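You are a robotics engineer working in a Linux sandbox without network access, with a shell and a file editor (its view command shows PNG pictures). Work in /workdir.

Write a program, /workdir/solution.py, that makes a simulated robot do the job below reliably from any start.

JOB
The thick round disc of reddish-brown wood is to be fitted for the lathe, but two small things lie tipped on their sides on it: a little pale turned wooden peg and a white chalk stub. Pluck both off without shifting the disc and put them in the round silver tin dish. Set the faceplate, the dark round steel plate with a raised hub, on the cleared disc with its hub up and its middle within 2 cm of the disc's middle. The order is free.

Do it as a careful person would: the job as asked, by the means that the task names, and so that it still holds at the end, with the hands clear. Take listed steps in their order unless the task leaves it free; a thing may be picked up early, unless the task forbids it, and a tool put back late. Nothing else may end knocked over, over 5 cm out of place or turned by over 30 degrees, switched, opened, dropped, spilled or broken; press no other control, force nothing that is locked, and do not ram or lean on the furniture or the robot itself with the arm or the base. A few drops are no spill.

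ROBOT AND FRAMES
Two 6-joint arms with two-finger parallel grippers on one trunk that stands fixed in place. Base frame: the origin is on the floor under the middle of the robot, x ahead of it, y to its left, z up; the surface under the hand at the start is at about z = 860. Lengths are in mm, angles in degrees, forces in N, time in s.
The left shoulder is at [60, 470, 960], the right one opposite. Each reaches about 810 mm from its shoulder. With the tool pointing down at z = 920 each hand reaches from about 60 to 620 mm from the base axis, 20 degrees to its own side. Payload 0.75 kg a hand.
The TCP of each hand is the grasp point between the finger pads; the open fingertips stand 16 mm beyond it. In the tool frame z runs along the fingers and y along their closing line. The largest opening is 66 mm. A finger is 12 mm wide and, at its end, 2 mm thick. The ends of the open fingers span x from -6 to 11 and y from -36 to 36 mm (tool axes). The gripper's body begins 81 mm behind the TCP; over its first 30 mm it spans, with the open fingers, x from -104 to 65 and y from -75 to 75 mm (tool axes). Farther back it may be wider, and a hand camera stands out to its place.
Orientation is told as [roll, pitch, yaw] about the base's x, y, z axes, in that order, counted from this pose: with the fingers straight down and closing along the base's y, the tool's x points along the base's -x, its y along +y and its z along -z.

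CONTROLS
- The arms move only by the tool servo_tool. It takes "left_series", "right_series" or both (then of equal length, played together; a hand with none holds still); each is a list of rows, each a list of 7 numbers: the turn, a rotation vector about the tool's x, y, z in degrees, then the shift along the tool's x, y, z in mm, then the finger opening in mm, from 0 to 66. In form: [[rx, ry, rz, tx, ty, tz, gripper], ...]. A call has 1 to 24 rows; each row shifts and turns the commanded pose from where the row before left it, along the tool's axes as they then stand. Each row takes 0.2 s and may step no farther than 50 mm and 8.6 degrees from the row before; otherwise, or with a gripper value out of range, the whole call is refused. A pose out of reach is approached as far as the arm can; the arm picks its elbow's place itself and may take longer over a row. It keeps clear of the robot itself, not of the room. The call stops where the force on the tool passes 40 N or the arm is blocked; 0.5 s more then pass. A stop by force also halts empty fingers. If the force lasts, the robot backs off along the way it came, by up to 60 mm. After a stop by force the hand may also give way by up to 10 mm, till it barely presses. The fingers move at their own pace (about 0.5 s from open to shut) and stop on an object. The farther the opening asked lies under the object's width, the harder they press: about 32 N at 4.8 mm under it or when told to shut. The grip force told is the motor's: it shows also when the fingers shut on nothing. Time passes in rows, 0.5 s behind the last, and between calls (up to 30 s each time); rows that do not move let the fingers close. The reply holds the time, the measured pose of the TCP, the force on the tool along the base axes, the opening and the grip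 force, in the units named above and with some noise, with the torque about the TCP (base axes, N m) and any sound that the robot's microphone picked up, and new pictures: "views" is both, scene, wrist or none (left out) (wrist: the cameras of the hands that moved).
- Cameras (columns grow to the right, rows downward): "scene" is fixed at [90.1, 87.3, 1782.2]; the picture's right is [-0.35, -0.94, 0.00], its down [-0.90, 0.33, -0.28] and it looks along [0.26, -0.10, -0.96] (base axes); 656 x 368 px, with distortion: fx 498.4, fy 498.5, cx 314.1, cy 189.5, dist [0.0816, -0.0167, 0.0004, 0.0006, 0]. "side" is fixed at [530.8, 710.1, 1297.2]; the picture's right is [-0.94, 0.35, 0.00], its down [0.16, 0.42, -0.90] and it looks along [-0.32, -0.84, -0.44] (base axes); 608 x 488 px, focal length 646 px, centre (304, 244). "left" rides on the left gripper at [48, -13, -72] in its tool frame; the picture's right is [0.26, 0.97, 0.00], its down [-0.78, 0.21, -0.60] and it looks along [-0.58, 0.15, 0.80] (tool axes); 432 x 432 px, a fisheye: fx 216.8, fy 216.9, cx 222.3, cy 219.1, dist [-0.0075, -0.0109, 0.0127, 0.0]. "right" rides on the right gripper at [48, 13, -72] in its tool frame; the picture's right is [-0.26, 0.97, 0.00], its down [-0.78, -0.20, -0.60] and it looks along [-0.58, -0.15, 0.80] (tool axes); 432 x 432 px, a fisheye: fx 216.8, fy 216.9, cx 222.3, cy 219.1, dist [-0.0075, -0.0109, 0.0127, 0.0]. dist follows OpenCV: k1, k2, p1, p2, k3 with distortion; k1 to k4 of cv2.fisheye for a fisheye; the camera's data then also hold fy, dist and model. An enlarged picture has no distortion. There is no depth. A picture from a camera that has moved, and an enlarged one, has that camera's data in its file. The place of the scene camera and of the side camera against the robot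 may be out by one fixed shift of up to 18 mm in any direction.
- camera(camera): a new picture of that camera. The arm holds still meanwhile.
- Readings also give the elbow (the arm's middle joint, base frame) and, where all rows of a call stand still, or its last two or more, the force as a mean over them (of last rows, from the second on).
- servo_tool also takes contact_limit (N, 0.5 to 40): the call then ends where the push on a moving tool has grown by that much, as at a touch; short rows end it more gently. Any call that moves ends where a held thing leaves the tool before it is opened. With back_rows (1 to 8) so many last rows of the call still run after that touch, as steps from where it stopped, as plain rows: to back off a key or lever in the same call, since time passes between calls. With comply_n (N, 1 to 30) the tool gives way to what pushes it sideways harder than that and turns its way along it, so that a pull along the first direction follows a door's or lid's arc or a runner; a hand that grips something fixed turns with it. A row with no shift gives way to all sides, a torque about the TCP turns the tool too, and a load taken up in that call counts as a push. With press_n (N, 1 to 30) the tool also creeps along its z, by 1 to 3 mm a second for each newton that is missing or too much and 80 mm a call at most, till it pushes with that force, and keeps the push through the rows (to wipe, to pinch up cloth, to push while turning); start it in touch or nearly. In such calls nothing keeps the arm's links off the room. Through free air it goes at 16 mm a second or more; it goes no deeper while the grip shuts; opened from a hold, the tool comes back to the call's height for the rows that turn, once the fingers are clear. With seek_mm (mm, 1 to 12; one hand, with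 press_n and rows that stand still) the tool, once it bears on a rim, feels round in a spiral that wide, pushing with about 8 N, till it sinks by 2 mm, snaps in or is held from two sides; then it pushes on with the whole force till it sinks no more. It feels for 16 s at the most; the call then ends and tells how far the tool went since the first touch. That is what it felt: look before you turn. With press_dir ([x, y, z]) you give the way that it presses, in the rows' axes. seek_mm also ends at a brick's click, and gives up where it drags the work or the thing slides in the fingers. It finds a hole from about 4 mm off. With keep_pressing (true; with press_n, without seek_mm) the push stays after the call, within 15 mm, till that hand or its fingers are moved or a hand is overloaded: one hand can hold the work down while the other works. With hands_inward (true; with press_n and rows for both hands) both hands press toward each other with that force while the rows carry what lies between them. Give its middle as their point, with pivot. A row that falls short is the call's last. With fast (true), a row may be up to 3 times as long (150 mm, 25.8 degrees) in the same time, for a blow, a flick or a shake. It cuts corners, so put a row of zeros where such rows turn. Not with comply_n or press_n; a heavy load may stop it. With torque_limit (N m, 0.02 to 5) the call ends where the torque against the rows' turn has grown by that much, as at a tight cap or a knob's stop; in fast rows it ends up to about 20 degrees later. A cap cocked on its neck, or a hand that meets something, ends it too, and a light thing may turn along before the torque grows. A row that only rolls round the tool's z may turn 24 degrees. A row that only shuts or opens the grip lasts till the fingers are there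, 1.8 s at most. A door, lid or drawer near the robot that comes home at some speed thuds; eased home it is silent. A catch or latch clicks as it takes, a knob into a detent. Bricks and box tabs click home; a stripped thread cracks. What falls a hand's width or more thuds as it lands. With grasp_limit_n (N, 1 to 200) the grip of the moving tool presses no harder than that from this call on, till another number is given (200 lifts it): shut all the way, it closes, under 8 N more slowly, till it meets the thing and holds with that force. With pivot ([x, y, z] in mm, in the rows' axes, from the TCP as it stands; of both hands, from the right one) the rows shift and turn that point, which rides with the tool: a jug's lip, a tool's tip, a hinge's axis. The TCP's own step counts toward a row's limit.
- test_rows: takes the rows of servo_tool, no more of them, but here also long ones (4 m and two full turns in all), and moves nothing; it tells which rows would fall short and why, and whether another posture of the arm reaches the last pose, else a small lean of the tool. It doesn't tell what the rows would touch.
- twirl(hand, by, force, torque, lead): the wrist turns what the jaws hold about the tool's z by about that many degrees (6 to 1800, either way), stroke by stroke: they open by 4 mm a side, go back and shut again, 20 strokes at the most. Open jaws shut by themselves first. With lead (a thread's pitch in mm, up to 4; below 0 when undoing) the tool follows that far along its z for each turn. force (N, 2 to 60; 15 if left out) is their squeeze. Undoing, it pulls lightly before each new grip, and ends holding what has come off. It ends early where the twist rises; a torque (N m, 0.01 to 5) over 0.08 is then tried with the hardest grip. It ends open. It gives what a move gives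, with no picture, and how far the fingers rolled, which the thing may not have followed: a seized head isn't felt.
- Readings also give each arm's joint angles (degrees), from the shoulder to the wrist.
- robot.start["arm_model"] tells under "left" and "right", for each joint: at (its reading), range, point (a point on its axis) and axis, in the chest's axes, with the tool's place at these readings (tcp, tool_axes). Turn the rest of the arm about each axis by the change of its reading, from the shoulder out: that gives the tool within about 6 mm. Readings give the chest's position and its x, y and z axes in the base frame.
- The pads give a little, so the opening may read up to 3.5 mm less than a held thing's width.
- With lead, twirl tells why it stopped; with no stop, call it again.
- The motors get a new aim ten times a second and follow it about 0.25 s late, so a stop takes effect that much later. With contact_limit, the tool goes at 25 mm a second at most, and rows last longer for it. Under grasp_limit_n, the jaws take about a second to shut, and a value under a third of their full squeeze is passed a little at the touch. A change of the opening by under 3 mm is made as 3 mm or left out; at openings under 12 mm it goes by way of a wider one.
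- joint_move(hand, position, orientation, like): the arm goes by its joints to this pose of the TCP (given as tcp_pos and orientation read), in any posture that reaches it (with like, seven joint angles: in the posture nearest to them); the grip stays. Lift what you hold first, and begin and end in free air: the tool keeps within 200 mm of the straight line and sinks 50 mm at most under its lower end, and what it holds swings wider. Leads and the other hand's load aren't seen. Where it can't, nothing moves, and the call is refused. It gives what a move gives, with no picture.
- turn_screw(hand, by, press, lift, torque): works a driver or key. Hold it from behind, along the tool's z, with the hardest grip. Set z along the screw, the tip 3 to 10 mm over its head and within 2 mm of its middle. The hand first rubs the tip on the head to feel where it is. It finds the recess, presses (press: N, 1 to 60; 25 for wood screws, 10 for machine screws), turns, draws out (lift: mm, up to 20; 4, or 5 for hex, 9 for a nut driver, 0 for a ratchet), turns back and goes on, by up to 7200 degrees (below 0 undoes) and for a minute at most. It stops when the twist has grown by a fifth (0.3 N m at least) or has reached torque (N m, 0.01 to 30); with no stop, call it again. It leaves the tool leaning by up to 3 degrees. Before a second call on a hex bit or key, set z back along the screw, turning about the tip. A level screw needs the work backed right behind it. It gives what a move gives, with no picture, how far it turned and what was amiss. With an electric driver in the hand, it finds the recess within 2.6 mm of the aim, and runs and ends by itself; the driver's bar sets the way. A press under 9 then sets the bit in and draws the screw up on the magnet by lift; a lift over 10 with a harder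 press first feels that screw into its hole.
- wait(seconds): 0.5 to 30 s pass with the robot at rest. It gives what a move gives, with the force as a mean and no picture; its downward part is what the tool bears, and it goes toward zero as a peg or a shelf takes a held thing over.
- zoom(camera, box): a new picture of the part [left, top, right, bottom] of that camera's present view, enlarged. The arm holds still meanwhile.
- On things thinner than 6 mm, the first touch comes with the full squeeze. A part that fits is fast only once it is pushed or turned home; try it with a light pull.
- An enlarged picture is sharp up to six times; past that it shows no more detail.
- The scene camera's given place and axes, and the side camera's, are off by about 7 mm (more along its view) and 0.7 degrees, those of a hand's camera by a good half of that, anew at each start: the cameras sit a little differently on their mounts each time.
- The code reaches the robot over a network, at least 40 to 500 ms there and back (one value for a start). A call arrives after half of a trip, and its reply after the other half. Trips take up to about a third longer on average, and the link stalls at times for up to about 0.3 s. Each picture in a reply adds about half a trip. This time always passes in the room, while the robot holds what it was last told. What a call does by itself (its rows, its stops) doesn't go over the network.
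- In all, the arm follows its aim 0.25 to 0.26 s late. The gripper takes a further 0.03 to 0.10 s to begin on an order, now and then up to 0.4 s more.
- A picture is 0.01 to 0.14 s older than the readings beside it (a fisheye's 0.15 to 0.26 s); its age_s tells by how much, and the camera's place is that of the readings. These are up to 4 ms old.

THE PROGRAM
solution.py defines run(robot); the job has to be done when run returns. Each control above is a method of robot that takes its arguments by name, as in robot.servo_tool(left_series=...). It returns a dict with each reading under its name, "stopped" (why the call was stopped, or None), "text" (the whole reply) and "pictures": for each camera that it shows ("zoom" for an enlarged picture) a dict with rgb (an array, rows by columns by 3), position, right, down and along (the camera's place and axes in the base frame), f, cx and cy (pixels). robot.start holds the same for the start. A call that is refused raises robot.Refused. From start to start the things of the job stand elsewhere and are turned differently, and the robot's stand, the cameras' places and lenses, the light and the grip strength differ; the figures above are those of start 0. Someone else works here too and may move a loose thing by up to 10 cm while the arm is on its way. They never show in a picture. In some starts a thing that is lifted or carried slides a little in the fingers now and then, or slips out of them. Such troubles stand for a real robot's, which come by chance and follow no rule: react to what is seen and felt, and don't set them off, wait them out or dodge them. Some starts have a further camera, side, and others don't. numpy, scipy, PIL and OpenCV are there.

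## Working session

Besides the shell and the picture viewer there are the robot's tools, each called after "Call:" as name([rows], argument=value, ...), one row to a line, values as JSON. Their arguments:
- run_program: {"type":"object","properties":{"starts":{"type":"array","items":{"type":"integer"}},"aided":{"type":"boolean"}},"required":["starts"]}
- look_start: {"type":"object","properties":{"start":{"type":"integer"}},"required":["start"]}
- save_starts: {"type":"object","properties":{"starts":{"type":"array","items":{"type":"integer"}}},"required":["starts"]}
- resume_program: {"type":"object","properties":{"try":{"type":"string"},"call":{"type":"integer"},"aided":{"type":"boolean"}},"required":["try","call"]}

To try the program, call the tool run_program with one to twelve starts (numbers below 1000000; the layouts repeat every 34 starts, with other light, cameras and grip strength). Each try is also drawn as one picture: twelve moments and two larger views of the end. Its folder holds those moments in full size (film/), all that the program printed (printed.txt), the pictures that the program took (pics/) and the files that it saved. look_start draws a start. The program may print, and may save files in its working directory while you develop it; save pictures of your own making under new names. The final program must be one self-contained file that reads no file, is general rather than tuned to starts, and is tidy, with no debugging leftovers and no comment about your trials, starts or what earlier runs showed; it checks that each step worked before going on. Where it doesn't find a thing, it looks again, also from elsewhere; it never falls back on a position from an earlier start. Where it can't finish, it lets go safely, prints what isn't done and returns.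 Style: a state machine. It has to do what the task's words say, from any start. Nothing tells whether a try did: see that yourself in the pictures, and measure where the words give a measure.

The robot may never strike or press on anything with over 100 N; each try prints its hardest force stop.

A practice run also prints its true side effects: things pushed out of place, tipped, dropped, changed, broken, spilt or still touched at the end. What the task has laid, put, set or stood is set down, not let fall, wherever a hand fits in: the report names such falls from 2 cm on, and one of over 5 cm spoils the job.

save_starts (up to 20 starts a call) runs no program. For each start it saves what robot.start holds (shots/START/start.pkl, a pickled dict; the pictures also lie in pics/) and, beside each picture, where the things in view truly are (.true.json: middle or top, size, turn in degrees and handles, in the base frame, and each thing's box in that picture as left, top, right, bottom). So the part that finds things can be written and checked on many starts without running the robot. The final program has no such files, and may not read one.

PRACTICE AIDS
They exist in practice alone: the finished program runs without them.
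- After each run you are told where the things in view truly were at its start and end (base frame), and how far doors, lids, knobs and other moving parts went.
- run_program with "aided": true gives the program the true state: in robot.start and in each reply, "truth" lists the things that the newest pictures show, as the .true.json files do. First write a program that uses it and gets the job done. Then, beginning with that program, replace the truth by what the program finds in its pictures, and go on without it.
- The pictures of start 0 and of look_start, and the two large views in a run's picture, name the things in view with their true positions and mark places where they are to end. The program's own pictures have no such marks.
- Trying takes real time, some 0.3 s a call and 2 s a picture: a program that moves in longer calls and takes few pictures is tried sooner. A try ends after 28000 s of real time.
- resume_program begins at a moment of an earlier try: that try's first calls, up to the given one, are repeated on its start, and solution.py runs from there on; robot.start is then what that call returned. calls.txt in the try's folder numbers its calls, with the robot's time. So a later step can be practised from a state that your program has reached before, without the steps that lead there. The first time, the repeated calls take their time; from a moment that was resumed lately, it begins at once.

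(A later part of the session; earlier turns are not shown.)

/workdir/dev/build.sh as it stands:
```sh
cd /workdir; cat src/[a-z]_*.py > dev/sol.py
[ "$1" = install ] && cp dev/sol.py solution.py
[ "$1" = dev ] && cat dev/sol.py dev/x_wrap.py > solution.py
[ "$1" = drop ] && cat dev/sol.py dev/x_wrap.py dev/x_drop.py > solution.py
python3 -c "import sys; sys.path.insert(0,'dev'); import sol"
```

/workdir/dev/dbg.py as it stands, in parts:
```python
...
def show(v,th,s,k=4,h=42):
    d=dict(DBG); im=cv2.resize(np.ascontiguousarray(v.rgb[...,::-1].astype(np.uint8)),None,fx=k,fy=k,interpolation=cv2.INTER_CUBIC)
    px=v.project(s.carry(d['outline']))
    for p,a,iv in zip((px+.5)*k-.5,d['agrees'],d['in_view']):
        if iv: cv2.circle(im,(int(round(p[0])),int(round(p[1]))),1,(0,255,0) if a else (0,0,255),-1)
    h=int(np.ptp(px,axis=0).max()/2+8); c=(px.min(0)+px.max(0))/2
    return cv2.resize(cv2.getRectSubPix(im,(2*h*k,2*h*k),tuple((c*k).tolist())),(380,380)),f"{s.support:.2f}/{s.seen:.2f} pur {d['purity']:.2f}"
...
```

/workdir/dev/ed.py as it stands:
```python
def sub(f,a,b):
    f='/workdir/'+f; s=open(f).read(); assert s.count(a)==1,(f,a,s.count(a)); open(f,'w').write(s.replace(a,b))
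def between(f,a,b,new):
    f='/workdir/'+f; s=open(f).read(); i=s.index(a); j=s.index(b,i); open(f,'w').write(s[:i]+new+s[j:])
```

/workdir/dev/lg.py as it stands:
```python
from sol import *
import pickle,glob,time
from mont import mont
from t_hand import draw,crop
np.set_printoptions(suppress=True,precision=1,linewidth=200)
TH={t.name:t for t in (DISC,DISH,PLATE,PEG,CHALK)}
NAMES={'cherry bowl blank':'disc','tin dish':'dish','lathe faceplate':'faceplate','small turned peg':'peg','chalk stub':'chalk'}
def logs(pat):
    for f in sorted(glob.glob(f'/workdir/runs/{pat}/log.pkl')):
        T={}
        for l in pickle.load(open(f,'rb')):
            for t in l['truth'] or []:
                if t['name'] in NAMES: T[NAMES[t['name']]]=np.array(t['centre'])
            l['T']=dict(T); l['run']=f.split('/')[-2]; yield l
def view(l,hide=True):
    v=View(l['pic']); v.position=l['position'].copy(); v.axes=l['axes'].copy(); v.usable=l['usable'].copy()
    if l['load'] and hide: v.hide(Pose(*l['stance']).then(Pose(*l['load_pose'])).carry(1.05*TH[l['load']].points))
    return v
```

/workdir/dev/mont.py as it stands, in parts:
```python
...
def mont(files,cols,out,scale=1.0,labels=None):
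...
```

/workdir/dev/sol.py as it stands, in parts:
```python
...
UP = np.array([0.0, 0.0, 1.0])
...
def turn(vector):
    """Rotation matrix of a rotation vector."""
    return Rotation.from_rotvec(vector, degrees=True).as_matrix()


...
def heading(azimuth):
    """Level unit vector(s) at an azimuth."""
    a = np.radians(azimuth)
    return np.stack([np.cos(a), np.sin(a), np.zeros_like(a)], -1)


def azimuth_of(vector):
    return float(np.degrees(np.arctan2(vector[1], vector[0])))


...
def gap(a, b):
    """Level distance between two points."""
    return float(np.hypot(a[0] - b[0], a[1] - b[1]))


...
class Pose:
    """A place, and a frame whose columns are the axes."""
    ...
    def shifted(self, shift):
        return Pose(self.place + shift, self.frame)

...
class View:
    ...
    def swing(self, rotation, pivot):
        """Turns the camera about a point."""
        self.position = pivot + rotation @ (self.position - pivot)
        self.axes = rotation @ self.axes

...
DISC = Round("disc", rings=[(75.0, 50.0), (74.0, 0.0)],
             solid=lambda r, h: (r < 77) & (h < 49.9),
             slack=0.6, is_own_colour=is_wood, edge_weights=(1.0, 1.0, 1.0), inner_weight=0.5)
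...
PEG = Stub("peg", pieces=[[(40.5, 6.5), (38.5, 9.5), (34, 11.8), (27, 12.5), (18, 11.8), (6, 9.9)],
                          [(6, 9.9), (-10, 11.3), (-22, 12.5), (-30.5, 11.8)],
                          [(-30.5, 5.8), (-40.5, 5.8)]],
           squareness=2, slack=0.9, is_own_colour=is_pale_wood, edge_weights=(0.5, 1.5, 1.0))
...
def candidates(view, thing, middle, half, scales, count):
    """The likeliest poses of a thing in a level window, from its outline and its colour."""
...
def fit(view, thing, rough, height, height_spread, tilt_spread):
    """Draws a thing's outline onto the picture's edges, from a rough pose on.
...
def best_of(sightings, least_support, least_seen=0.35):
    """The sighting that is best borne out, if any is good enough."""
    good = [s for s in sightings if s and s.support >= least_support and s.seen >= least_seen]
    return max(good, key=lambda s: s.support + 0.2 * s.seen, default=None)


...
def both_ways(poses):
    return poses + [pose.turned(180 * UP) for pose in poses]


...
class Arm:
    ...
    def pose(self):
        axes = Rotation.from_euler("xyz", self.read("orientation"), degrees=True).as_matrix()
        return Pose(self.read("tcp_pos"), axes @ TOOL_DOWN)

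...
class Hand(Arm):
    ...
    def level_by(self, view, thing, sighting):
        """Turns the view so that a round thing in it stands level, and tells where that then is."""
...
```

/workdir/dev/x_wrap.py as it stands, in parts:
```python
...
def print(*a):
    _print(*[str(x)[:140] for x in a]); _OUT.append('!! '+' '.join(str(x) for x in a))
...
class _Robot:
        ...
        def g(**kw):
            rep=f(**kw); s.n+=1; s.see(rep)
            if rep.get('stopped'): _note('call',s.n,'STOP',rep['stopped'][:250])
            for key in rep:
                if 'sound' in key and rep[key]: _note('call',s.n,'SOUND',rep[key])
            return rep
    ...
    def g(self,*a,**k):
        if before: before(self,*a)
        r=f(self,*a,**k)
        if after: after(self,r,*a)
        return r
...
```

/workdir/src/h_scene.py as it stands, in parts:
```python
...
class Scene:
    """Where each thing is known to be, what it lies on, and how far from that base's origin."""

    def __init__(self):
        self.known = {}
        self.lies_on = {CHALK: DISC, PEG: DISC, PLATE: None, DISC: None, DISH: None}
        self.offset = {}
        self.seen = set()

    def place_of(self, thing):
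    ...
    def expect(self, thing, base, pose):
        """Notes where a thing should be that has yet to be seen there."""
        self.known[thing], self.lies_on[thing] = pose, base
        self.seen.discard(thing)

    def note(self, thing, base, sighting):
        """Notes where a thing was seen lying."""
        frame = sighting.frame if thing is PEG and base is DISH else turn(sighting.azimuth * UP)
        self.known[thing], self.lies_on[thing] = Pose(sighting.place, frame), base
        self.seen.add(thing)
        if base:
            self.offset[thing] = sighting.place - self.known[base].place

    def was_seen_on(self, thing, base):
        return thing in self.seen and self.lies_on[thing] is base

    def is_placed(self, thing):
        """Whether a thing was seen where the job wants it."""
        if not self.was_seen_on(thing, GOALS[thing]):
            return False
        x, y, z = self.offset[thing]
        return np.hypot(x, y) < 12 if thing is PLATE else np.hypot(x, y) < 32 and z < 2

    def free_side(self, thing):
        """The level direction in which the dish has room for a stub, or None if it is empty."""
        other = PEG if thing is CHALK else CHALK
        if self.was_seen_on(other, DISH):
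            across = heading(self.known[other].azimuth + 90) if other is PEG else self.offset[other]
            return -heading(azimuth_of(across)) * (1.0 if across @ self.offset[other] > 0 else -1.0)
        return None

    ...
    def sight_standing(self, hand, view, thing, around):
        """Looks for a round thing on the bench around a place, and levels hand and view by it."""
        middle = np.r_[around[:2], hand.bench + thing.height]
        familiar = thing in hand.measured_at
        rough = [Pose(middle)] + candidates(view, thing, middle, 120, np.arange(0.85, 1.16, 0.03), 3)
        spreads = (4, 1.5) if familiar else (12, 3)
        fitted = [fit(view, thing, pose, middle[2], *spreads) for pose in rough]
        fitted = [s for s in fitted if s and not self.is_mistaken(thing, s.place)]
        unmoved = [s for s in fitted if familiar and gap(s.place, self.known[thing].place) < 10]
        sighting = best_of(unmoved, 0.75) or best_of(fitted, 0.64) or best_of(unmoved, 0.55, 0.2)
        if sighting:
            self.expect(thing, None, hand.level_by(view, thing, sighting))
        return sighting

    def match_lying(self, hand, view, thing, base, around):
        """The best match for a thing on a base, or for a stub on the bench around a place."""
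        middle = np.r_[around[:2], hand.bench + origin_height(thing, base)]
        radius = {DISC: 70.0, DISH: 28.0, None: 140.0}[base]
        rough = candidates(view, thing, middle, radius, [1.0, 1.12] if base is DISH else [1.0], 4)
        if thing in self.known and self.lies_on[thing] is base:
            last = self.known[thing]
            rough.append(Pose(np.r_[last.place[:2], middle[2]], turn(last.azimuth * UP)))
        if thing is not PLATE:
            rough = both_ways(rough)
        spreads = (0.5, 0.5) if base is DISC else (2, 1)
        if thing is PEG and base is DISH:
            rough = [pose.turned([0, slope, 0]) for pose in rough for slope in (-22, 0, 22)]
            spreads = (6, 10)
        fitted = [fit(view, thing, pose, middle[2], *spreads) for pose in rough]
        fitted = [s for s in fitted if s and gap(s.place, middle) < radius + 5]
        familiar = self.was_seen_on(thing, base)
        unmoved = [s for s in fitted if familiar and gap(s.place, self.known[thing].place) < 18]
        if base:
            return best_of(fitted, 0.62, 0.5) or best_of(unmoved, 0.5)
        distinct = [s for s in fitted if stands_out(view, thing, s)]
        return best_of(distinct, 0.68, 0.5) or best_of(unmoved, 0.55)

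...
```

View /workdir/dev/m.png

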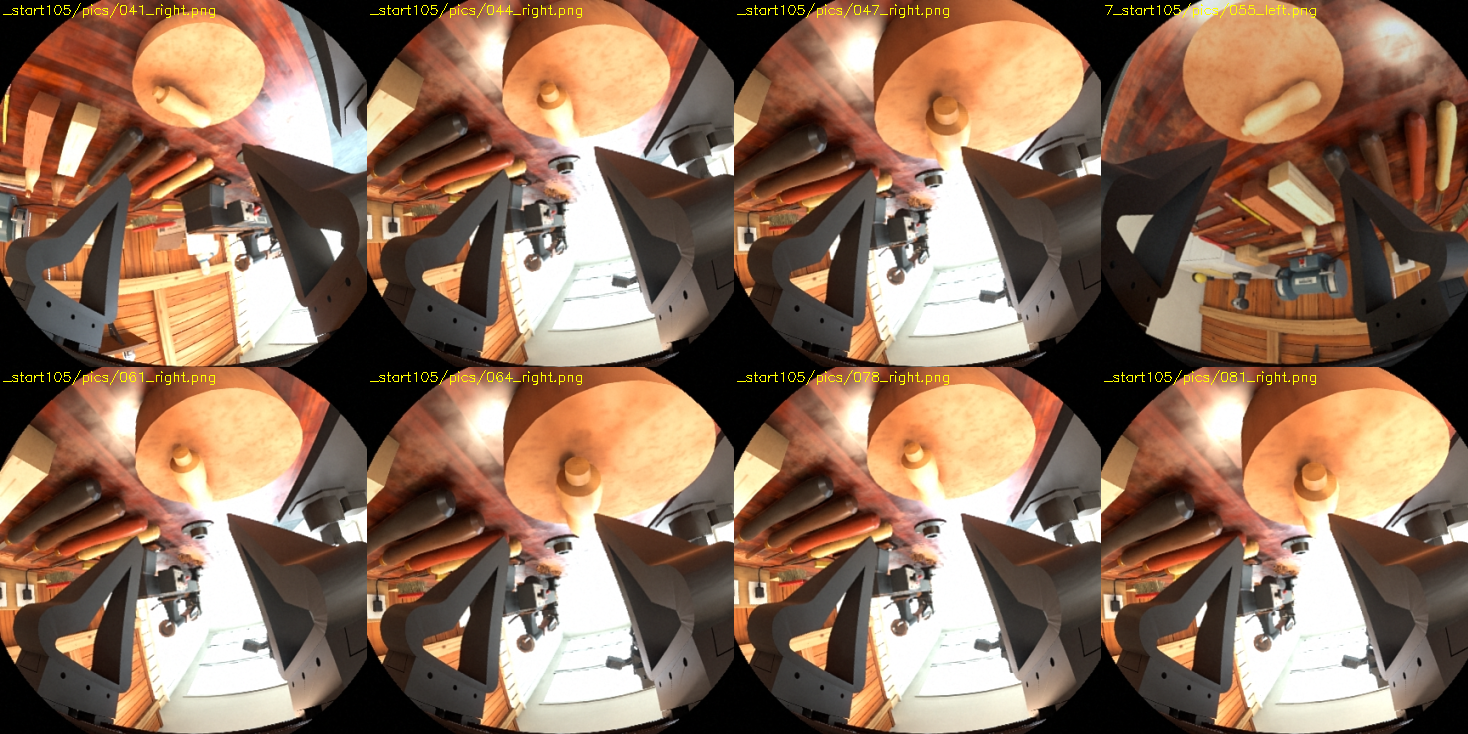

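View /workdir/dev/m2.png

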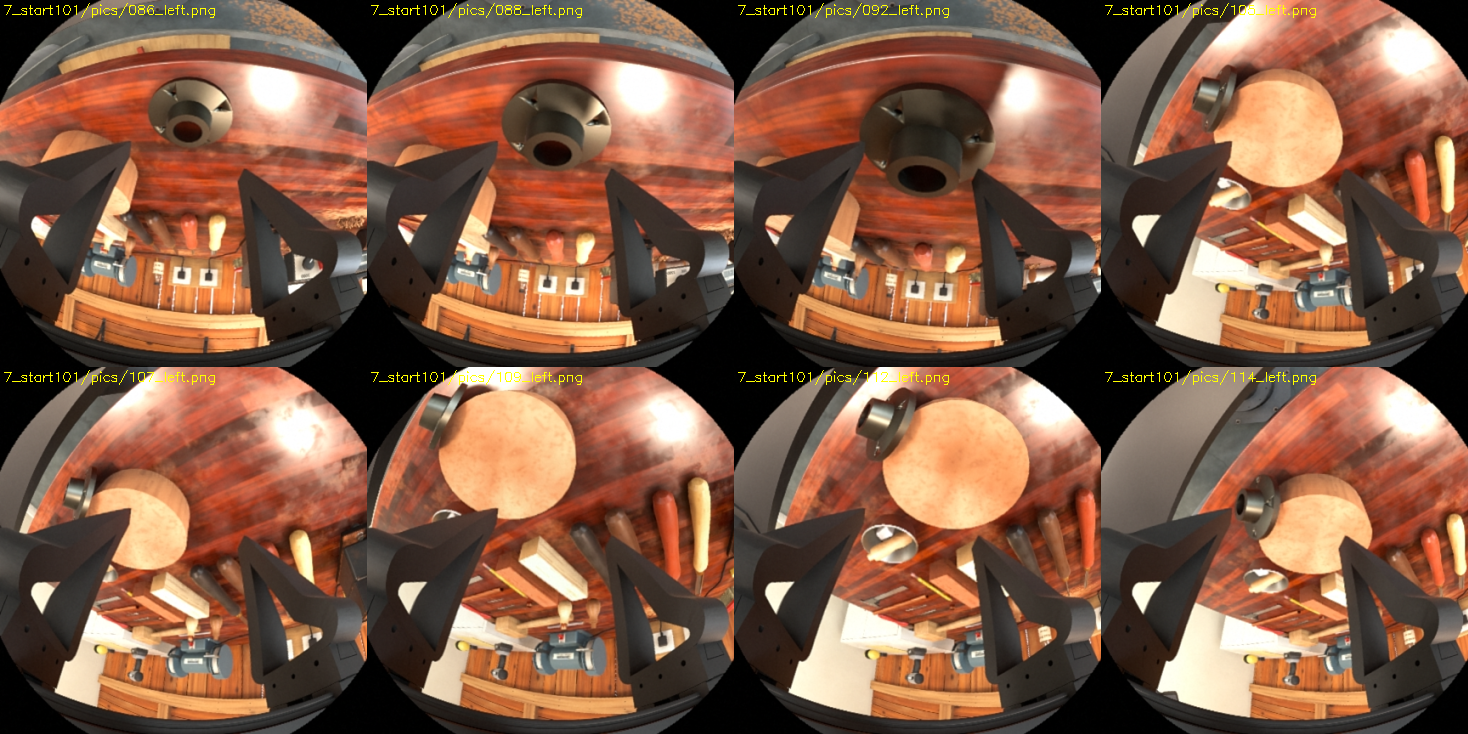

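Call:
run_program(starts=[105,101], aided=true)

```text
start 105: the program ran to its end; ended at 198 s after 109 calls; force stops 0; side effects: none; picture: runs/018_start105/film.png
truly, at the start (base frame, mm): small turned peg middle [400.0, 99.0, 922.0], turned -90.0 degrees; tin dish middle [378.0, -211.0, 878.0], turned 79.0 degrees; chalk stub middle [335.0, 100.0, 920.0], turned -90.0 degrees; lathe faceplate middle [442.0, 382.0, 874.0], turned 18.0 degrees; cherry bowl blank middle [370.0, 100.0, 885.0], turned -90.0 degrees; speed dial middle [532.0, 494.0, 967.0], turned to 0.0 degrees (shut 0.0, open 270.0); lathe switch middle [537.0, 542.0, 965.0], turned to -16.0 degrees (shut -16.0, open 16.0); maple blank middle [600.0, 20.0, 880.0], turned 2.0 degrees; cherry blank middle [605.0, -55.0, 880.0], turned -3.0 degrees; pencil middle [600.0, -130.0, 864.0], turned -5.0 degrees; spindle gouge middle [711.0, 237.0, 877.0], turned -1.0 degrees; tailstock screw handwheel middle [649.0, 610.0, 1129.0], turned to -0.0 degrees (shut 0.0, open 360.0); sliding caliper middle [564.0, -280.0, 863.0], turned 90.0 degrees
truly, at the end (base frame, mm): small turned peg middle [386.0, -203.0, 888.0], turned -77.0 degrees; tin dish middle [380.0, -199.0, 878.0], turned 82.0 degrees; chalk stub middle [362.0, -208.0, 874.0], turned -83.0 degrees; lathe faceplate middle [368.0, 97.0, 924.0], turned -26.0 degrees; cherry bowl blank middle [370.0, 100.0, 885.0], turned -90.0 degrees; speed dial middle [532.0, 494.0, 967.0], turned to 0.0 degrees (shut 0.0, open 270.0); lathe switch middle [537.0, 542.0, 965.0], turned to -16.0 degrees (shut -16.0, open 16.0); tailstock screw handwheel middle [649.0, 610.0, 1129.0], turned to -0.0 degrees (shut 0.0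, open 360.0); caliper slider middle [556.0, -341.0, 864.0], slid to -0.0 (shut 0.0, open 120.0); clump of shavings before the tailstock middle [558.0, 678.0, 869.0], turned -90.0 degrees; sliding caliper middle [564.0, -280.0, 863.0], turned 90.0 degrees; tailstock middle [655.0, 717.0, 1068.0], slid to 0.0 (shut 0.0, open 200.0); tool rest base lever middle [554.0, 839.0, 1000.0], turned to -0.0 degrees (shut 0.0, open 60.0)
truly, parts that move: speed dial turns from 0 (shut) to 270 (open) degrees: 0 at the start, 0 to 0 on the way, 0 at the end; lathe switch turns from -16 (shut) to 16 (open) degrees: -16 at the start, -16 to -16 on the way, -16 at the end; tailstock screw handwheel turns from 0 (shut) to 360 (open) degrees: -0 at the start, -0 to -0 on the way, -0 at the end; tailstock slides from 0 (shut) to 200 (open) mm: 0 at the start, 0 to 0 on the way, 0 at the end; tool rest base lever turns from 0 (shut) to 60 (open) degrees: -0 at the start, -0 to -0 on the way, -0 at the end; caliper slider slides from 0 (shut) to 120 (open) mm: -0 at the start, -0 to -0 on the way, -0 at the end
In state reach: the peg is not seen where it was expected
In state reach: the peg has moved
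In state reach: the peg is not seen where it was expected

start 101: the program ran to its end; ended at 148 s after 97 calls; force stops 0; side effects: none; picture: runs/018_start101/film.png
truly, at the start (base frame, mm): small turned peg middle [400.0, 49.0, 922.0], turned -90.0 degrees; tin dish middle [406.0, -105.0, 878.0], turned 126.0 degrees; chalk stub middle [335.0, 50.0, 920.0], turned -90.0 degrees; lathe faceplate middle [340.0, 286.0, 874.0], turned -160.0 degrees; cherry bowl blank middle [370.0, 50.0, 885.0], turned -90.0 degrees; speed dial middle [532.0, 444.0, 967.0], turned to 0.0 degrees (shut 0.0, open 270.0); maple blank middle [600.0, -30.0, 880.0], turned 2.0 degrees; cherry blank middle [605.0, -105.0, 880.0], turned -3.0 degrees; pencil middle [600.0, -180.0, 864.0], turned -5.0 degrees; lathe switch middle [538.0, 491.0, 965.0], turned to -16.0 degrees (shut -16.0, open 16.0); spindle gouge middle [711.0, 187.0, 877.0], turned -1.0 degrees; parting tool middle [711.0, 119.0, 877.0], turned 1.0 degrees
truly, at the end (base frame, mm): small turned peg middle [413.0, -113.0, 888.0], turned -102.0 degrees; tin dish middle [406.0, -105.0, 878.0], turned 126.0 degrees; chalk stub middle [393.0, -109.0, 874.0], turned -85.0 degrees; lathe faceplate middle [369.0, 50.0, 924.0], turned 161.0 degrees; cherry bowl blank middle [370.0, 50.0, 885.0], turned -90.0 degrees; speed dial middle [532.0, 444.0, 967.0], turned to 0.0 degrees (shut 0.0, open 270.0); caliper slider middle [555.0, -391.0, 864.0], slid to -0.0 (shut 0.0, open 120.0); sliding caliper middle [564.0, -330.0, 863.0], turned 90.0 degrees; half-inch copper pipe middle [615.0, -345.0, 868.0], turned -89.0 degrees
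truly, parts that move: speed dial turns from 0 (shut) to 270 (open) degrees: 0 at the start, 0 to 0 on the way, 0 at the end; lathe switch turns from -16 (shut) to 16 (open) degrees: -16 at the start, -16 to -16 on the way, -16 at the end; caliper slider slides from 0 (shut) to 120 (open) mm: -0 at the start, -0 to -0 on the way, -0 at the end; tailstock slides from 0 (shut) to 200 (open) mm: 0 at the start, 0 to 0 on the way, 0 at the end; tailstock screw handwheel turns from 0 (shut) to 360 (open) degrees: -0 at the start, -0 to -0 on the way, -0 at the end; tool rest base lever turns from 0 (shut) to 60 (open) degrees: -0 at the start, -0 to -0 on the way, -0 at the end; tool rest post lever turns from 0 (shut) to 70 (open) degrees: 0 at the start, 0 to 0 on the way, 0 at the end
In state carry: stopped in row 7 (left hand): the held thing left the tool; the commanded pose is now the measured one
```

```bash
cd /workdir; sed -n '/choose chalk right t=[3-9][0-9]/,/choose peg.*\n/p' runs/018_start105/trace.txt | cut -c1-160 | head -95; sed -n '/carry chalk/,/confirm chalk/p' runs/018_start105/trace.txt | cut -c1-160
```

```text
[30] choose chalk right t=49 w=66.0
[30] find peg right t=49 w=66.0
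  33 see disc 0.96/0.96 [371.4 100.4 904.5] d [1.4 0.4] bench 854.5 w 66.0 lv [4.7 3.6]
  33 see peg 0.88/0.88 on disc [401.3 101.8 917. ] d [1.3 2.8] az 91 off [29.8  1.4 12.5]
[33] reach peg right t=55 w=66.0
  plan right az 91 lean 42 side 0 along 0 open 50.0
  35 see disc 0.92/0.92 [363.9 100.1 899.1] d [-6.1  0.1] bench 849.1 w 50.1 lv [5.1 3.3]
  35 see peg 0.61/0.64 on disc [417.  100.7 911.4] d [17.   1.7] az 94 off [53.1  0.6 12.3]
  37 see disc 0.89/0.68 [365.3  98.9 898.5] d [-4.7 -1.1] bench 848.5 w 50.1 lv [4.8 3.3]
  37 MISS peg on disc
!! In state reach: the peg is not seen where it was expected
[37] recover peg right t=62 w=50.1
[40] search peg right t=67 w=66.0
  43 see disc 1.00/0.92 [370.6 106.4 909.5] d [0.6 6.4] bench 859.5 w 66.0 lv [ 2.  -4.2]
  43 see peg 0.98/0.98 on disc [400.2 107.2 921.8] d [0.2 8.2] az 91 off [29.6  0.8 12.3]
  43 MISS peg on None
[43] choose peg left t=75 w=66.0
[44] find peg right t=70 w=66.0
  46 see disc 0.99/0.99 [372.3  99.9 904.5] d [ 2.3 -0.1] bench 854.5 w 66.0 lv [4.6 3.4]
  46 see peg 0.83/0.83 on disc [402.3 102.7 916.8] d [2.3 3.7] az 91 off [30.   2.8 12.3]
[46] reach peg right t=85 w=66.0
  plan right az 91 lean 42 side 0 along 0 open 50.0
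  48 see disc 0.92/0.92 [363.7 100.2 898.8] d [-6.3  0.2] bench 848.8 w 50.0 lv [5.1 3.3]
  48 see peg 0.58/0.67 on disc [416.7 103.3 911.3] d [16.7  4.3] az -86 off [53.1  3.1 12.5]
  50 see disc 0.91/0.74 [364.7  99.  898.4] d [-5.3 -1. ] bench 848.4 w 50.0 lv [4.8 3.3]
  50 see peg 0.52/0.63 on disc [418.4  88.4 910.8] d [ 18.4 -10.6] az 92 off [ 53.7 -10.6  12.5]
!! In state reach: the peg has moved
[50] recover peg right t=91 w=50.0
[53] reach peg right t=96 w=66.0
  plan right az 92 lean 42 side 0 along 0 open 50.0
  55 see disc 0.92/0.92 [363.1  99.2 898.5] d [-6.9 -0.8] bench 848.5 w 50.0 lv [5.1 2.9]
  55 MISS peg on disc
!! In state reach: the peg is not seen where it was expected
[55] recover peg right t=98 w=50.0
[56] search peg right t=100 w=50.0
  60 see disc 1.00/0.89 [371.9 106.6 910.8] d [1.9 6.6] bench 860.8 w 66.0 lv [ 2.4 -4.7]
  60 see peg 0.97/0.97 on disc [401.2 106.9 923.2] d [1.2 7.9] az 90 off [29.3  0.3 12.4]
  60 MISS peg on None
[60] choose peg left t=110 w=66.0
[61] find peg right t=105 w=66.0
  63 see disc 0.99/0.99 [372.6 100.  904.7] d [ 2.6 -0. ] bench 854.7 w 66.0 lv [4.8 3.3]
  63 see peg 0.89/0.89 on disc [402.4 101.6 917.1] d [2.4 2.6] az 91 off [29.8  1.6 12.4]
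[63] reach peg right t=120 w=66.0
  plan right az 91 lean 42 side 0 along 0 open 50.0
  65 see disc 0.92/0.92 [363.8 100.6 899.3] d [-6.2  0.6] bench 849.3 w 50.0 lv [5.3 3.3]
  65 see peg 0.63/0.63 on disc [417.2  95.5 911.9] d [17.2 -3.5] az 93 off [53.4 -5.1 12.6]
  67 see disc 0.90/0.72 [365.   99.3 898.4] d [-5.  -0.7] bench 848.4 w 50.0 lv [4.8 3.2]
  67 see peg 0.50/0.62 on disc [418.5  94.8 910.9] d [18.5 -4.2] az -88 off [53.5 -4.5 12.5]
  TRUE peg [400.  99. 922.] -> [410. 103. 922.] -81.0
  miss [-0.8  1.6  0.7] F [-17.7 -21.9  -1.8] az 92 lean 42
  70 see disc 0.73/0.46 [364.7  99.3 898.5] d [-5.3 -0.7] bench 848.5 w 50.0 lv [4.1 3.1]
  70 MISS peg on disc
[70] grasp peg right t=130 w=50.0
  TRUE peg [411. 103. 922.] -> [425. 107. 923.] -92.0
[71] carry peg right t=133 w=23.5
  load None shift [0. 0. 0.] axis [ 43.3  -0.  -37.5] was [ 43.3  -0.  -37.5]
  74 see dish 1.00/0.72 [ 377.2 -217.6  891.5] d [-0.8 -6.6] bench 855.5 w 23.5 lv [4.1 2.4]
[74] lower peg right t=139 w=23.5
  load None shift [0. 0. 0.] axis [ 43.3  -0.  -37.5] was [ 43.3  -0.  -37.5]
  76 see dish 0.94/0.56 [ 376.7 -217.   891.2] d [-1.3 -6. ] bench 855.2 w 23.5 lv [3.6 2.4]
  TRUE dish [ 378. -211.  878.] -> [ 380. -202.  878.] 82.0
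  TRUE chalk [ 366. -216.  874.] -> [ 368. -207.  874.] -89.0
  TRUE dish [ 380. -202.  878.] -> [ 380. -199.  878.] 82.0
  TRUE chalk [ 368. -207.  874.] -> [ 363. -209.  874.] -83.0
  miss [-0.7  0.7 -1. ] F [4.8 2.7 9.2] az 110 lean 14
  load None shift [0. 0. 0.] axis [ 43.3  -0.  -37.5] was [ 43.3  -0.  -37.5]
  79 MISS dish
[79] release peg right t=146 w=23.5
[82] confirm peg right t=151 w=65.5
  83 see dish 0.81/0.85 [ 376.5 -206.8  889.8] d [-3.5 -7.8] bench 853.8 w 65.5 lv [3.5 2.1]
  83 see peg 0.90/0.90 on dish [ 382.5 -206.   883.1] d [-3.5 -3. ] az -72 off [ 5.9  0.8 -6.7]
[83] choose peg right t=152 w=65.5
[86] find faceplate left t=114 w=66.0
  88 see faceplate 0.93/0.96 [444.4 381.  866.8] d [ 2.4 -1. ] bench 859.3 w 66.0 lv [ 3.1 -3.6]
[88] reach faceplate left t=164 w=66.0
  plan left az -4 lean 30 side 0 along 0 open 66.0
  90 see faceplate 0.98/0.98 [443.3 388.9 865.1] d [1.3 6.9] bench 857.6 w 66.0 lv [ 2.6 -4.1]
  92 see faceplate 1.00/1.00 [443.6 389.8 865.2] d [1.6 7.8] bench 857.7 w 66.0 lv [ 2.5 -3.7]
  miss [-0.2  0.4  0.1] F [-12.2   1.1   1.7] az -4 lean 30
  95 see faceplate 0.99/0.81 [443.2 390.7 864.6] d [1.2 8.7] bench 857.1 w 66.0 lv [ 2.4 -3.2]
[95] grasp faceplate left t=174 w=66.0
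[96] carry faceplate left t=176 w=37.2
  load 1.00/0.83 shift [-0.4  0.1  0.5] axis [-28.   -0.1 -50. ] was [-28.3  -0.2 -49.8]
  99 see disc 0.98/0.60 [374.1 108.1 910.6] d [4.1 8.1] bench 860.6 w 37.2 lv [ 1.6 -3.9]
[99] lower faceplate left t=183 w=37.2
  load 1.00/0.83 shift [0.1 0.1 0. ] axis [-28.1  -0.  -50. ] was [-28.   -0.1 -50. ]
  101 see disc 0.98/0.58 [374.5 107.9 909.9] d [4.5 7.9] bench 859.9 w 37.2 lv [ 1.6 -3.9]
  miss [ 0.9  2.1 -3.6] F [ 2.9 -2.8  7.8] az -50 lean 30
  load 0.79/0.75 shift [ 1.5 -0.2 -1.1] axis [-22.5  -0.5 -52.7] was [-28.1  -0.  -50. ]
  104 see disc 0.98/0.58 [375.3 108.4 910. ] d [5.3 8.4] bench 860.0 w 37.2 lv [ 1.5 -3.9]
[104] release faceplate left t=189 w=37.2
[107] confirm faceplate left t=194 w=66.0
  108 see disc 0.92/0.92 [374.1 108.  910.4] d [4.1 8. ] bench 860.4 w 66.0 lv [ 1.5 -4.3]
  108 see faceplate 0.84/0.86 on disc [372.  105.8 917.4] d [4.  8.8] az 0 off [-2.2 -2.2  6.9]
[108] choose faceplate left t=195 w=66.0
[18] carry chalk right t=29 w=19.2
  21 see dish 0.97/0.82 [ 382.4 -215.1  895.5] d [ 4.4 -4.1] bench 859.5 w 19.2 lv [4.8 2.9]
[21] lower chalk right t=36 w=19.2
  23 see dish 0.95/0.68 [ 382.2 -214.8  895.2] d [ 4.2 -3.8] bench 859.2 w 19.2 lv [4.3 2.7]
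  miss [-0.5  0.7 -0.5] F [2.3 3.1 6.3] az 90 lean 0
  26 see dish 0.95/0.65 [ 382.7 -213.8  893.9] d [ 4.7 -2.8] bench 857.9 w 19.2 lv [4.4 2.7]
[26] release chalk right t=44 w=19.2
  TRUE chalk [ 367. -212.  883.] -> [ 366. -216.  874.] -92.0
[29] confirm chalk right t=48 w=66.0
```

```bash
cd /workdir; cat > /tmp/e6.py <<'EOF'
import sys; sys.path.insert(0,'/workdir/dev')
from ed import *
f='src/h_scene.py'
sub(f,'''"""Where each thing is known to be, what it lies on, and how far from that base's origin."""''','''"""Where each thing is known to be, and what it lies on."""''')
sub(f,'''        self.offset = {}
''','')
sub(f,'''        if base:
            self.offset[thing] = sighting.place - self.known[base].place

''','''
    def relocate(self, thing, pose):
        """Notes where a round thing was seen on the bench; what lies on it goes along."""
        for other, base in self.lies_on.items():
            if base is thing and other in self.known:
                self.known[other] = self.known[other].shifted(pose.place - self.known[thing].place)
        self.note(thing, None, pose)

    def offset(self, thing):
        """How far a thing lies from the origin of its base."""
        return self.known[thing].place - self.known[self.lies_on[thing]].place

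''')
sub(f,'x, y, z = self.offset[thing]','x, y, z = self.offset(thing)')
sub(f,'''            across = heading(self.known[other].azimuth + 90) if other is PEG else self.offset[other]
            return -heading(azimuth_of(across)) * (1.0 if across @ self.offset[other] > 0 else -1.0)''','''            across = heading(self.known[other].azimuth + 90) if other is PEG else self.offset(other)
            return -heading(azimuth_of(across)) * (1.0 if across @ self.offset(other) > 0 else -1.0)''')
sub(f,'self.expect(thing, None, hand.level_by(view, thing, sighting))','self.relocate(thing, hand.level_by(view, thing, sighting))')
sub(f,'''        familiar = self.was_seen_on(thing, base)
        unmoved = [s for s in fitted if familiar and gap(s.place, self.known[thing].place) < 18]
        if base:
            return best_of(fitted, 0.62, 0.5) or best_of(unmoved, 0.5)
''','''        familiar, near = self.was_seen_on(thing, base), 5.0 if base else 18.0
        unmoved = [s for s in fitted if familiar and gap(s.place, self.known[thing].place) < near]
        if base:
            return best_of(fitted, 0.78, 0.5) or best_of(unmoved, 0.45) or best_of(fitted, 0.62, 0.5)
''')
EOF
python3 /tmp/e6.py; sh dev/build.sh; cat > dev/t_glare.py <<'EOF'
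import dbg,sys
from lg import *
ims=[];lab=[]
for l in logs(sys.argv[1]):
    if l['state']!='reach' or l['load'] or l['hand']!='right' or l['lies_on']['peg']!='disc' or l['lies_on']['chalk']!='dish': continue
    if -l['stance'][1][2,2]>np.cos(np.radians(float(sys.argv[2]))): continue
    v=view(l); K={n:Pose(*p) for n,p in l['known'].items()}
    m=np.r_[K['disc'].place[:2],l['bench']+50]
    d=best_of([fit(v,DISC,q,m[2],4,1.5) for q in [Pose(m)]+candidates(v,DISC,m,30,np.arange(.85,1.16,.03),2)],0.5,.2)
    R=turn(np.degrees(np.cross(d.frame[:,2],UP))); P=l['stance'][0]; v.swing(R,P); c=P+R@(d.place-P)
    p=c+np.r_[(l['T']['peg']-l['T']['disc'])[:2]+[0,2],12.5]
    F=[(dbg.fit(v,PEG,q,p[2],.5,.5),q) for q in both_ways([Pose(p,turn(90*UP))])]; F=[f for f in F if f[0]]
    q=max(F,key=lambda f:f[0].support)[1]; s=dbg.fit(v,PEG,q,p[2],.5,.5); im,t=dbg.show(v,PEG,s)
    G=[fit(v,PEG,q,p[2],.5,.5) for q in both_ways(candidates(v,PEG,np.r_[c[:2],p[2]],70,[1.],4))]; g=best_of([g for g in G if g and gap(g.place,p)>6],0,.4)
    print(l['run'],l['call'],t,s.place-p,f'az {s.azimuth:.0f}','| false',g and f'{g.support:.2f}/{g.seen:.2f} {g.place-p}')
    ims.append(im); lab.append(f"{l['run'][9:]}:{l['call']} {t}")
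mont(ims[:15],5,'m.png',.8,labels=lab[:15])
EOF
cd dev; python3 t_glare.py '01[268]_start*[357]' 36
```

```text
012_start3 35 0.71/0.71 pur 0.88 [-0.2  1.8 -0. ] az 94 | false 0.65/0.65 [-0.6  6.9 -0.1]
012_start3 37 0.69/0.69 pur 0.71 [-0.2  1.   0.1] az 93 | false None
012_start3 40 0.70/0.75 pur 0.45 [0.1 0.4 0. ] az 93 | false None
016_start37 35 0.66/0.66 pur 0.80 [-0.3  1.7 -0.1] az 94 | false 0.64/0.64 [-0.7  6.3 -0.1]
016_start37 37 0.74/0.74 pur 0.75 [-0.2  0.9  0.1] az 93 | false None
016_start37 40 0.64/0.70 pur 0.44 [ 0.3  0.8 -0.2] az 94 | false None
018_start105 35 0.68/0.68 pur 0.76 [-0.3  2.3  0. ] az 94 | false 0.61/0.64 [23.1 -0.4 -0.2]
018_start105 37 0.74/0.64 pur 0.76 [ 0.   1.4 -0. ] az 94 | false None
018_start105 48 0.76/0.76 pur 0.79 [-0.2  1.6 -0. ] az 93 | false 0.58/0.67 [23.1  2.1 -0. ]
018_start105 50 0.68/0.58 pur 0.71 [ 0.2  1.6 -0.1] az 94 | false None
018_start105 55 0.73/0.71 pur 0.59 [-0.3  2.  -0. ] az 93 | false None
018_start105 65 0.69/0.69 pur 0.61 [-0.3  2.2  0.1] az 93 | false 0.63/0.63 [23.4 -6.1  0.1]
018_start105 67 0.72/0.63 pur 0.74 [-0.1  1.5 -0. ] az 94 | false 0.43/0.43 [15.6 -1.7 -0.1]
018_start105 70 0.28/0.50 pur 0.14 [2.3 4.2 0. ] az 96 | false None
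```

View /workdir/dev/m.png

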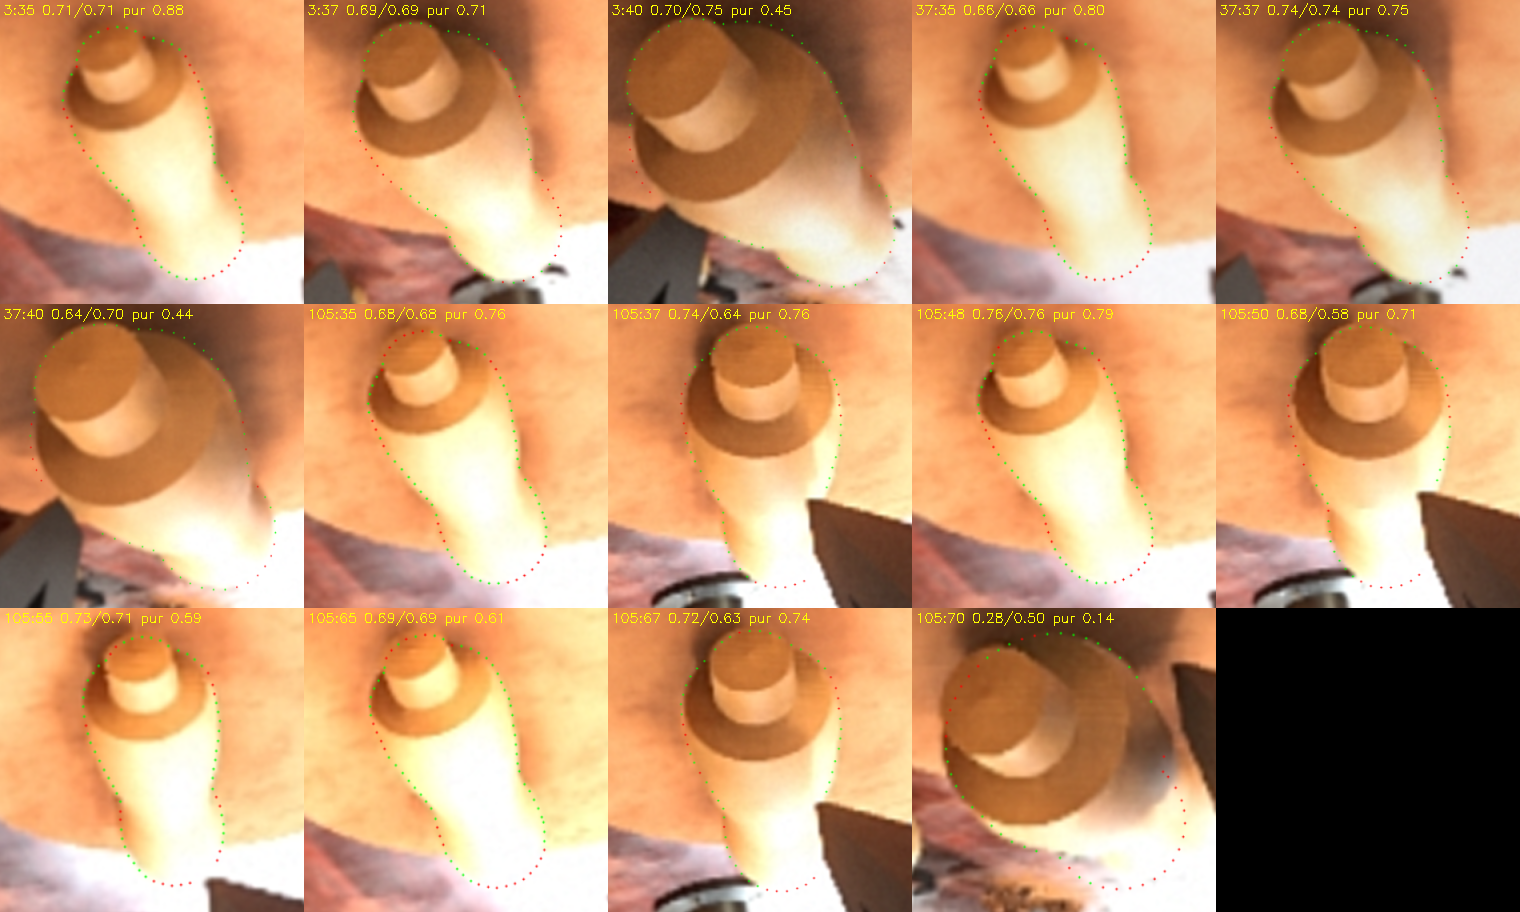

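```bash
cd /workdir; cat > solution.py <<'EOF'
def run(robot):
    s=robot.start
    print({k:s[k] for k in ('clock','left_tcp_pos','left_orientation','left_gripper_width','left_gripper_force','left_wrist_force','stopped') if k in s}, 'arm_model' in s)
    r=robot.camera(camera='left')
    for t in r.get('truth') or []:
        if 'faceplate' in t['name'] or 'bowl' in t['name']: print(t)
EOF
```

```text
(no output)
```

Call:
resume_program(try="017_start101", call=76, aided=true)

```text
start 101: the program ran to its end; ended at 118 s after 1 calls; force stops 0; side effects: faceplate is still touched; picture: runs/019_start101/film.png
truly, at the start (base frame, mm): small turned peg middle [400.0, 49.0, 922.0], turned -90.0 degrees; tin dish middle [406.0, -105.0, 878.0], turned 126.0 degrees; chalk stub middle [335.0, 50.0, 920.0], turned -90.0 degrees; lathe faceplate middle [340.0, 286.0, 874.0], turned -160.0 degrees; cherry bowl blank middle [370.0, 50.0, 885.0], turned -90.0 degrees; speed dial middle [532.0, 444.0, 967.0], turned to 0.0 degrees (shut 0.0, open 270.0); maple blank middle [600.0, -30.0, 880.0], turned 2.0 degrees; cherry blank middle [605.0, -105.0, 880.0], turned -3.0 degrees; pencil middle [600.0, -180.0, 864.0], turned -5.0 degrees; lathe switch middle [538.0, 491.0, 965.0], turned to -16.0 degrees (shut -16.0, open 16.0); spindle gouge middle [711.0, 187.0, 877.0], turned -1.0 degrees; parting tool middle [711.0, 119.0, 877.0], turned 1.0 degrees
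truly, at the end (base frame, mm): small turned peg middle [411.0, -114.0, 888.0], turned -111.0 degrees; tin dish middle [406.0, -105.0, 878.0], turned 126.0 degrees; chalk stub middle [391.0, -106.0, 874.0], turned -91.0 degrees; lathe faceplate middle [286.0, 207.0, 940.0], turned -161.0 degrees; cherry bowl blank middle [370.0, 50.0, 885.0], turned -90.0 degrees; speed dial middle [532.0, 444.0, 967.0], turned to 0.0 degrees (shut 0.0, open 270.0); caliper slider middle [555.0, -391.0, 864.0], slid to -0.0 (shut 0.0, open 120.0); sliding caliper middle [564.0, -330.0, 863.0], turned 90.0 degrees; spindle gouge middle [711.0, 187.0, 877.0], turned -1.0 degrees; maple blank middle [600.0, -30.0, 880.0], turned 2.0 degrees; half-inch copper pipe middle [615.0, -345.0, 868.0], turned -89.0 degrees; parting tool middle [711.0, 119.0, 877.0], turned 1.0 degrees; roughing gouge middle [711.0, 255.0, 877.0], turned 2.0 degrees
truly, parts that move: speed dial turns from 0 (shut) to 270 (open) degrees: 0 at the start, 0 to 0 on the way, 0 at the end; lathe switch turns from -16 (shut) to 16 (open) degrees: -16 at the start, -16 to -16 on the way, -16 at the end; caliper slider slides from 0 (shut) to 120 (open) mm: -0 at the start, -0 to -0 on the way, -0 at the end; tailstock slides from 0 (shut) to 200 (open) mm: 0 at the start, 0 to 0 on the way, 0 at the end
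{'clock': 117.7, 'left_tcp_pos': [280.2, 205.0, 958.1], 'left_orientation': [-2.0, -21.8, -15.9], 'left_gripper_width': 36.0, 'left_gripper_force': 31.3, 'left_wrist_force': [1.7, -2.5, -14.1], 'stopped': None} True
{'name': 'lathe faceplate', 'centre': [286.0, 207.0, 940.0], 'size': [80.0, 76.0, 28.0], 'yaw': -161.0, 'tilt': 1, 'foot_top_z': [926.0, 955.0]}
{'name': 'cherry bowl blank', 'centre': [370.0, 50.0, 885.0], 'size': [150.0, 150.0, 50.0], 'yaw': -90.0, 'tilt': 0, 'foot_top_z': [860.0, 910.0]}
```

Call:
resume_program(try="017_start101", call=77, aided=true)

```text
start 101: the program ran to its end; ended at 121 s after 1 calls; force stops 0; side effects: faceplate tipped; picture: runs/020_start101/film.png
truly, at the start (base frame, mm): small turned peg middle [400.0, 49.0, 922.0], turned -90.0 degrees; tin dish middle [406.0, -105.0, 878.0], turned 126.0 degrees; chalk stub middle [335.0, 50.0, 920.0], turned -90.0 degrees; lathe faceplate middle [340.0, 286.0, 874.0], turned -160.0 degrees; cherry bowl blank middle [370.0, 50.0, 885.0], turned -90.0 degrees; speed dial middle [532.0, 444.0, 967.0], turned to 0.0 degrees (shut 0.0, open 270.0); maple blank middle [600.0, -30.0, 880.0], turned 2.0 degrees; cherry blank middle [605.0, -105.0, 880.0], turned -3.0 degrees; pencil middle [600.0, -180.0, 864.0], turned -5.0 degrees; lathe switch middle [538.0, 491.0, 965.0], turned to -16.0 degrees (shut -16.0, open 16.0); spindle gouge middle [711.0, 187.0, 877.0], turned -1.0 degrees; parting tool middle [711.0, 119.0, 877.0], turned 1.0 degrees
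truly, at the end (base frame, mm): small turned peg middle [411.0, -114.0, 888.0], turned -111.0 degrees; tin dish middle [406.0, -105.0, 878.0], turned 126.0 degrees; chalk stub middle [391.0, -106.0, 874.0], turned -91.0 degrees; lathe faceplate middle [278.0, 31.0, 900.0], turned 85.0 degrees; cherry bowl blank middle [371.0, 49.0, 885.0], turned -90.0 degrees; maple blank middle [600.0, -30.0, 880.0], turned 2.0 degrees; cherry blank middle [605.0, -105.0, 880.0], turned -3.0 degrees; spindle gouge middle [711.0, 187.0, 877.0], turned -1.0 degrees; parting tool middle [711.0, 119.0, 877.0], turned 1.0 degrees; pencil middle [600.0, -180.0, 864.0], turned -5.0 degrees; round-nose scraper middle [711.0, 51.0, 877.0], turned -2.0 degrees; caliper slider middle [555.0, -391.0, 864.0], slid to -0.0 (shut 0.0, open 120.0); sliding caliper middle [564.0, -330.0, 863.0], turned 90.0 degrees; speed dial middle [532.0, 444.0, 967.0], turned to 0.0 degrees (shut 0.0, open 270.0); roughing gouge middle [711.0, 255.0, 877.0], turned 2.0 degrees; half-inch copper pipe middle [615.0, -345.0, 868.0], turned -89.0 degrees
truly, parts that move: speed dial turns from 0 (shut) to 270 (open) degrees: 0 at the start, 0 to 0 on the way, 0 at the end; lathe switch turns from -16 (shut) to 16 (open) degrees: -16 at the start, -16 to -16 on the way, -16 at the end; caliper slider slides from 0 (shut) to 120 (open) mm: -0 at the start, -0 to -0 on the way, -0 at the end
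{'clock': 120.9, 'left_tcp_pos': [357.2, 74.4, 956.7], 'left_orientation': [-2.4, -23.2, -48.9], 'left_gripper_width': 0.0, 'left_gripper_force': 23.8, 'left_wrist_force': [5.3, -7.7, 4.2], 'stopped': 'stopped in row 10 (left hand): the held thing left the tool; the commanded pose is now the measured one'} True
{'name': 'lathe faceplate', 'centre': [278.0, 31.0, 900.0], 'size': [80.0, 76.0, 28.0], 'yaw': 85.0, 'tilt': 65, 'foot_top_z': [845.0, 955.0]}
{'name': 'cherry bowl blank', 'centre': [371.0, 49.0, 885.0], 'size': [150.0, 150.0, 50.0], 'yaw': -90.0, 'tilt': 0, 'foot_top_z': [860.0, 910.0]}
```

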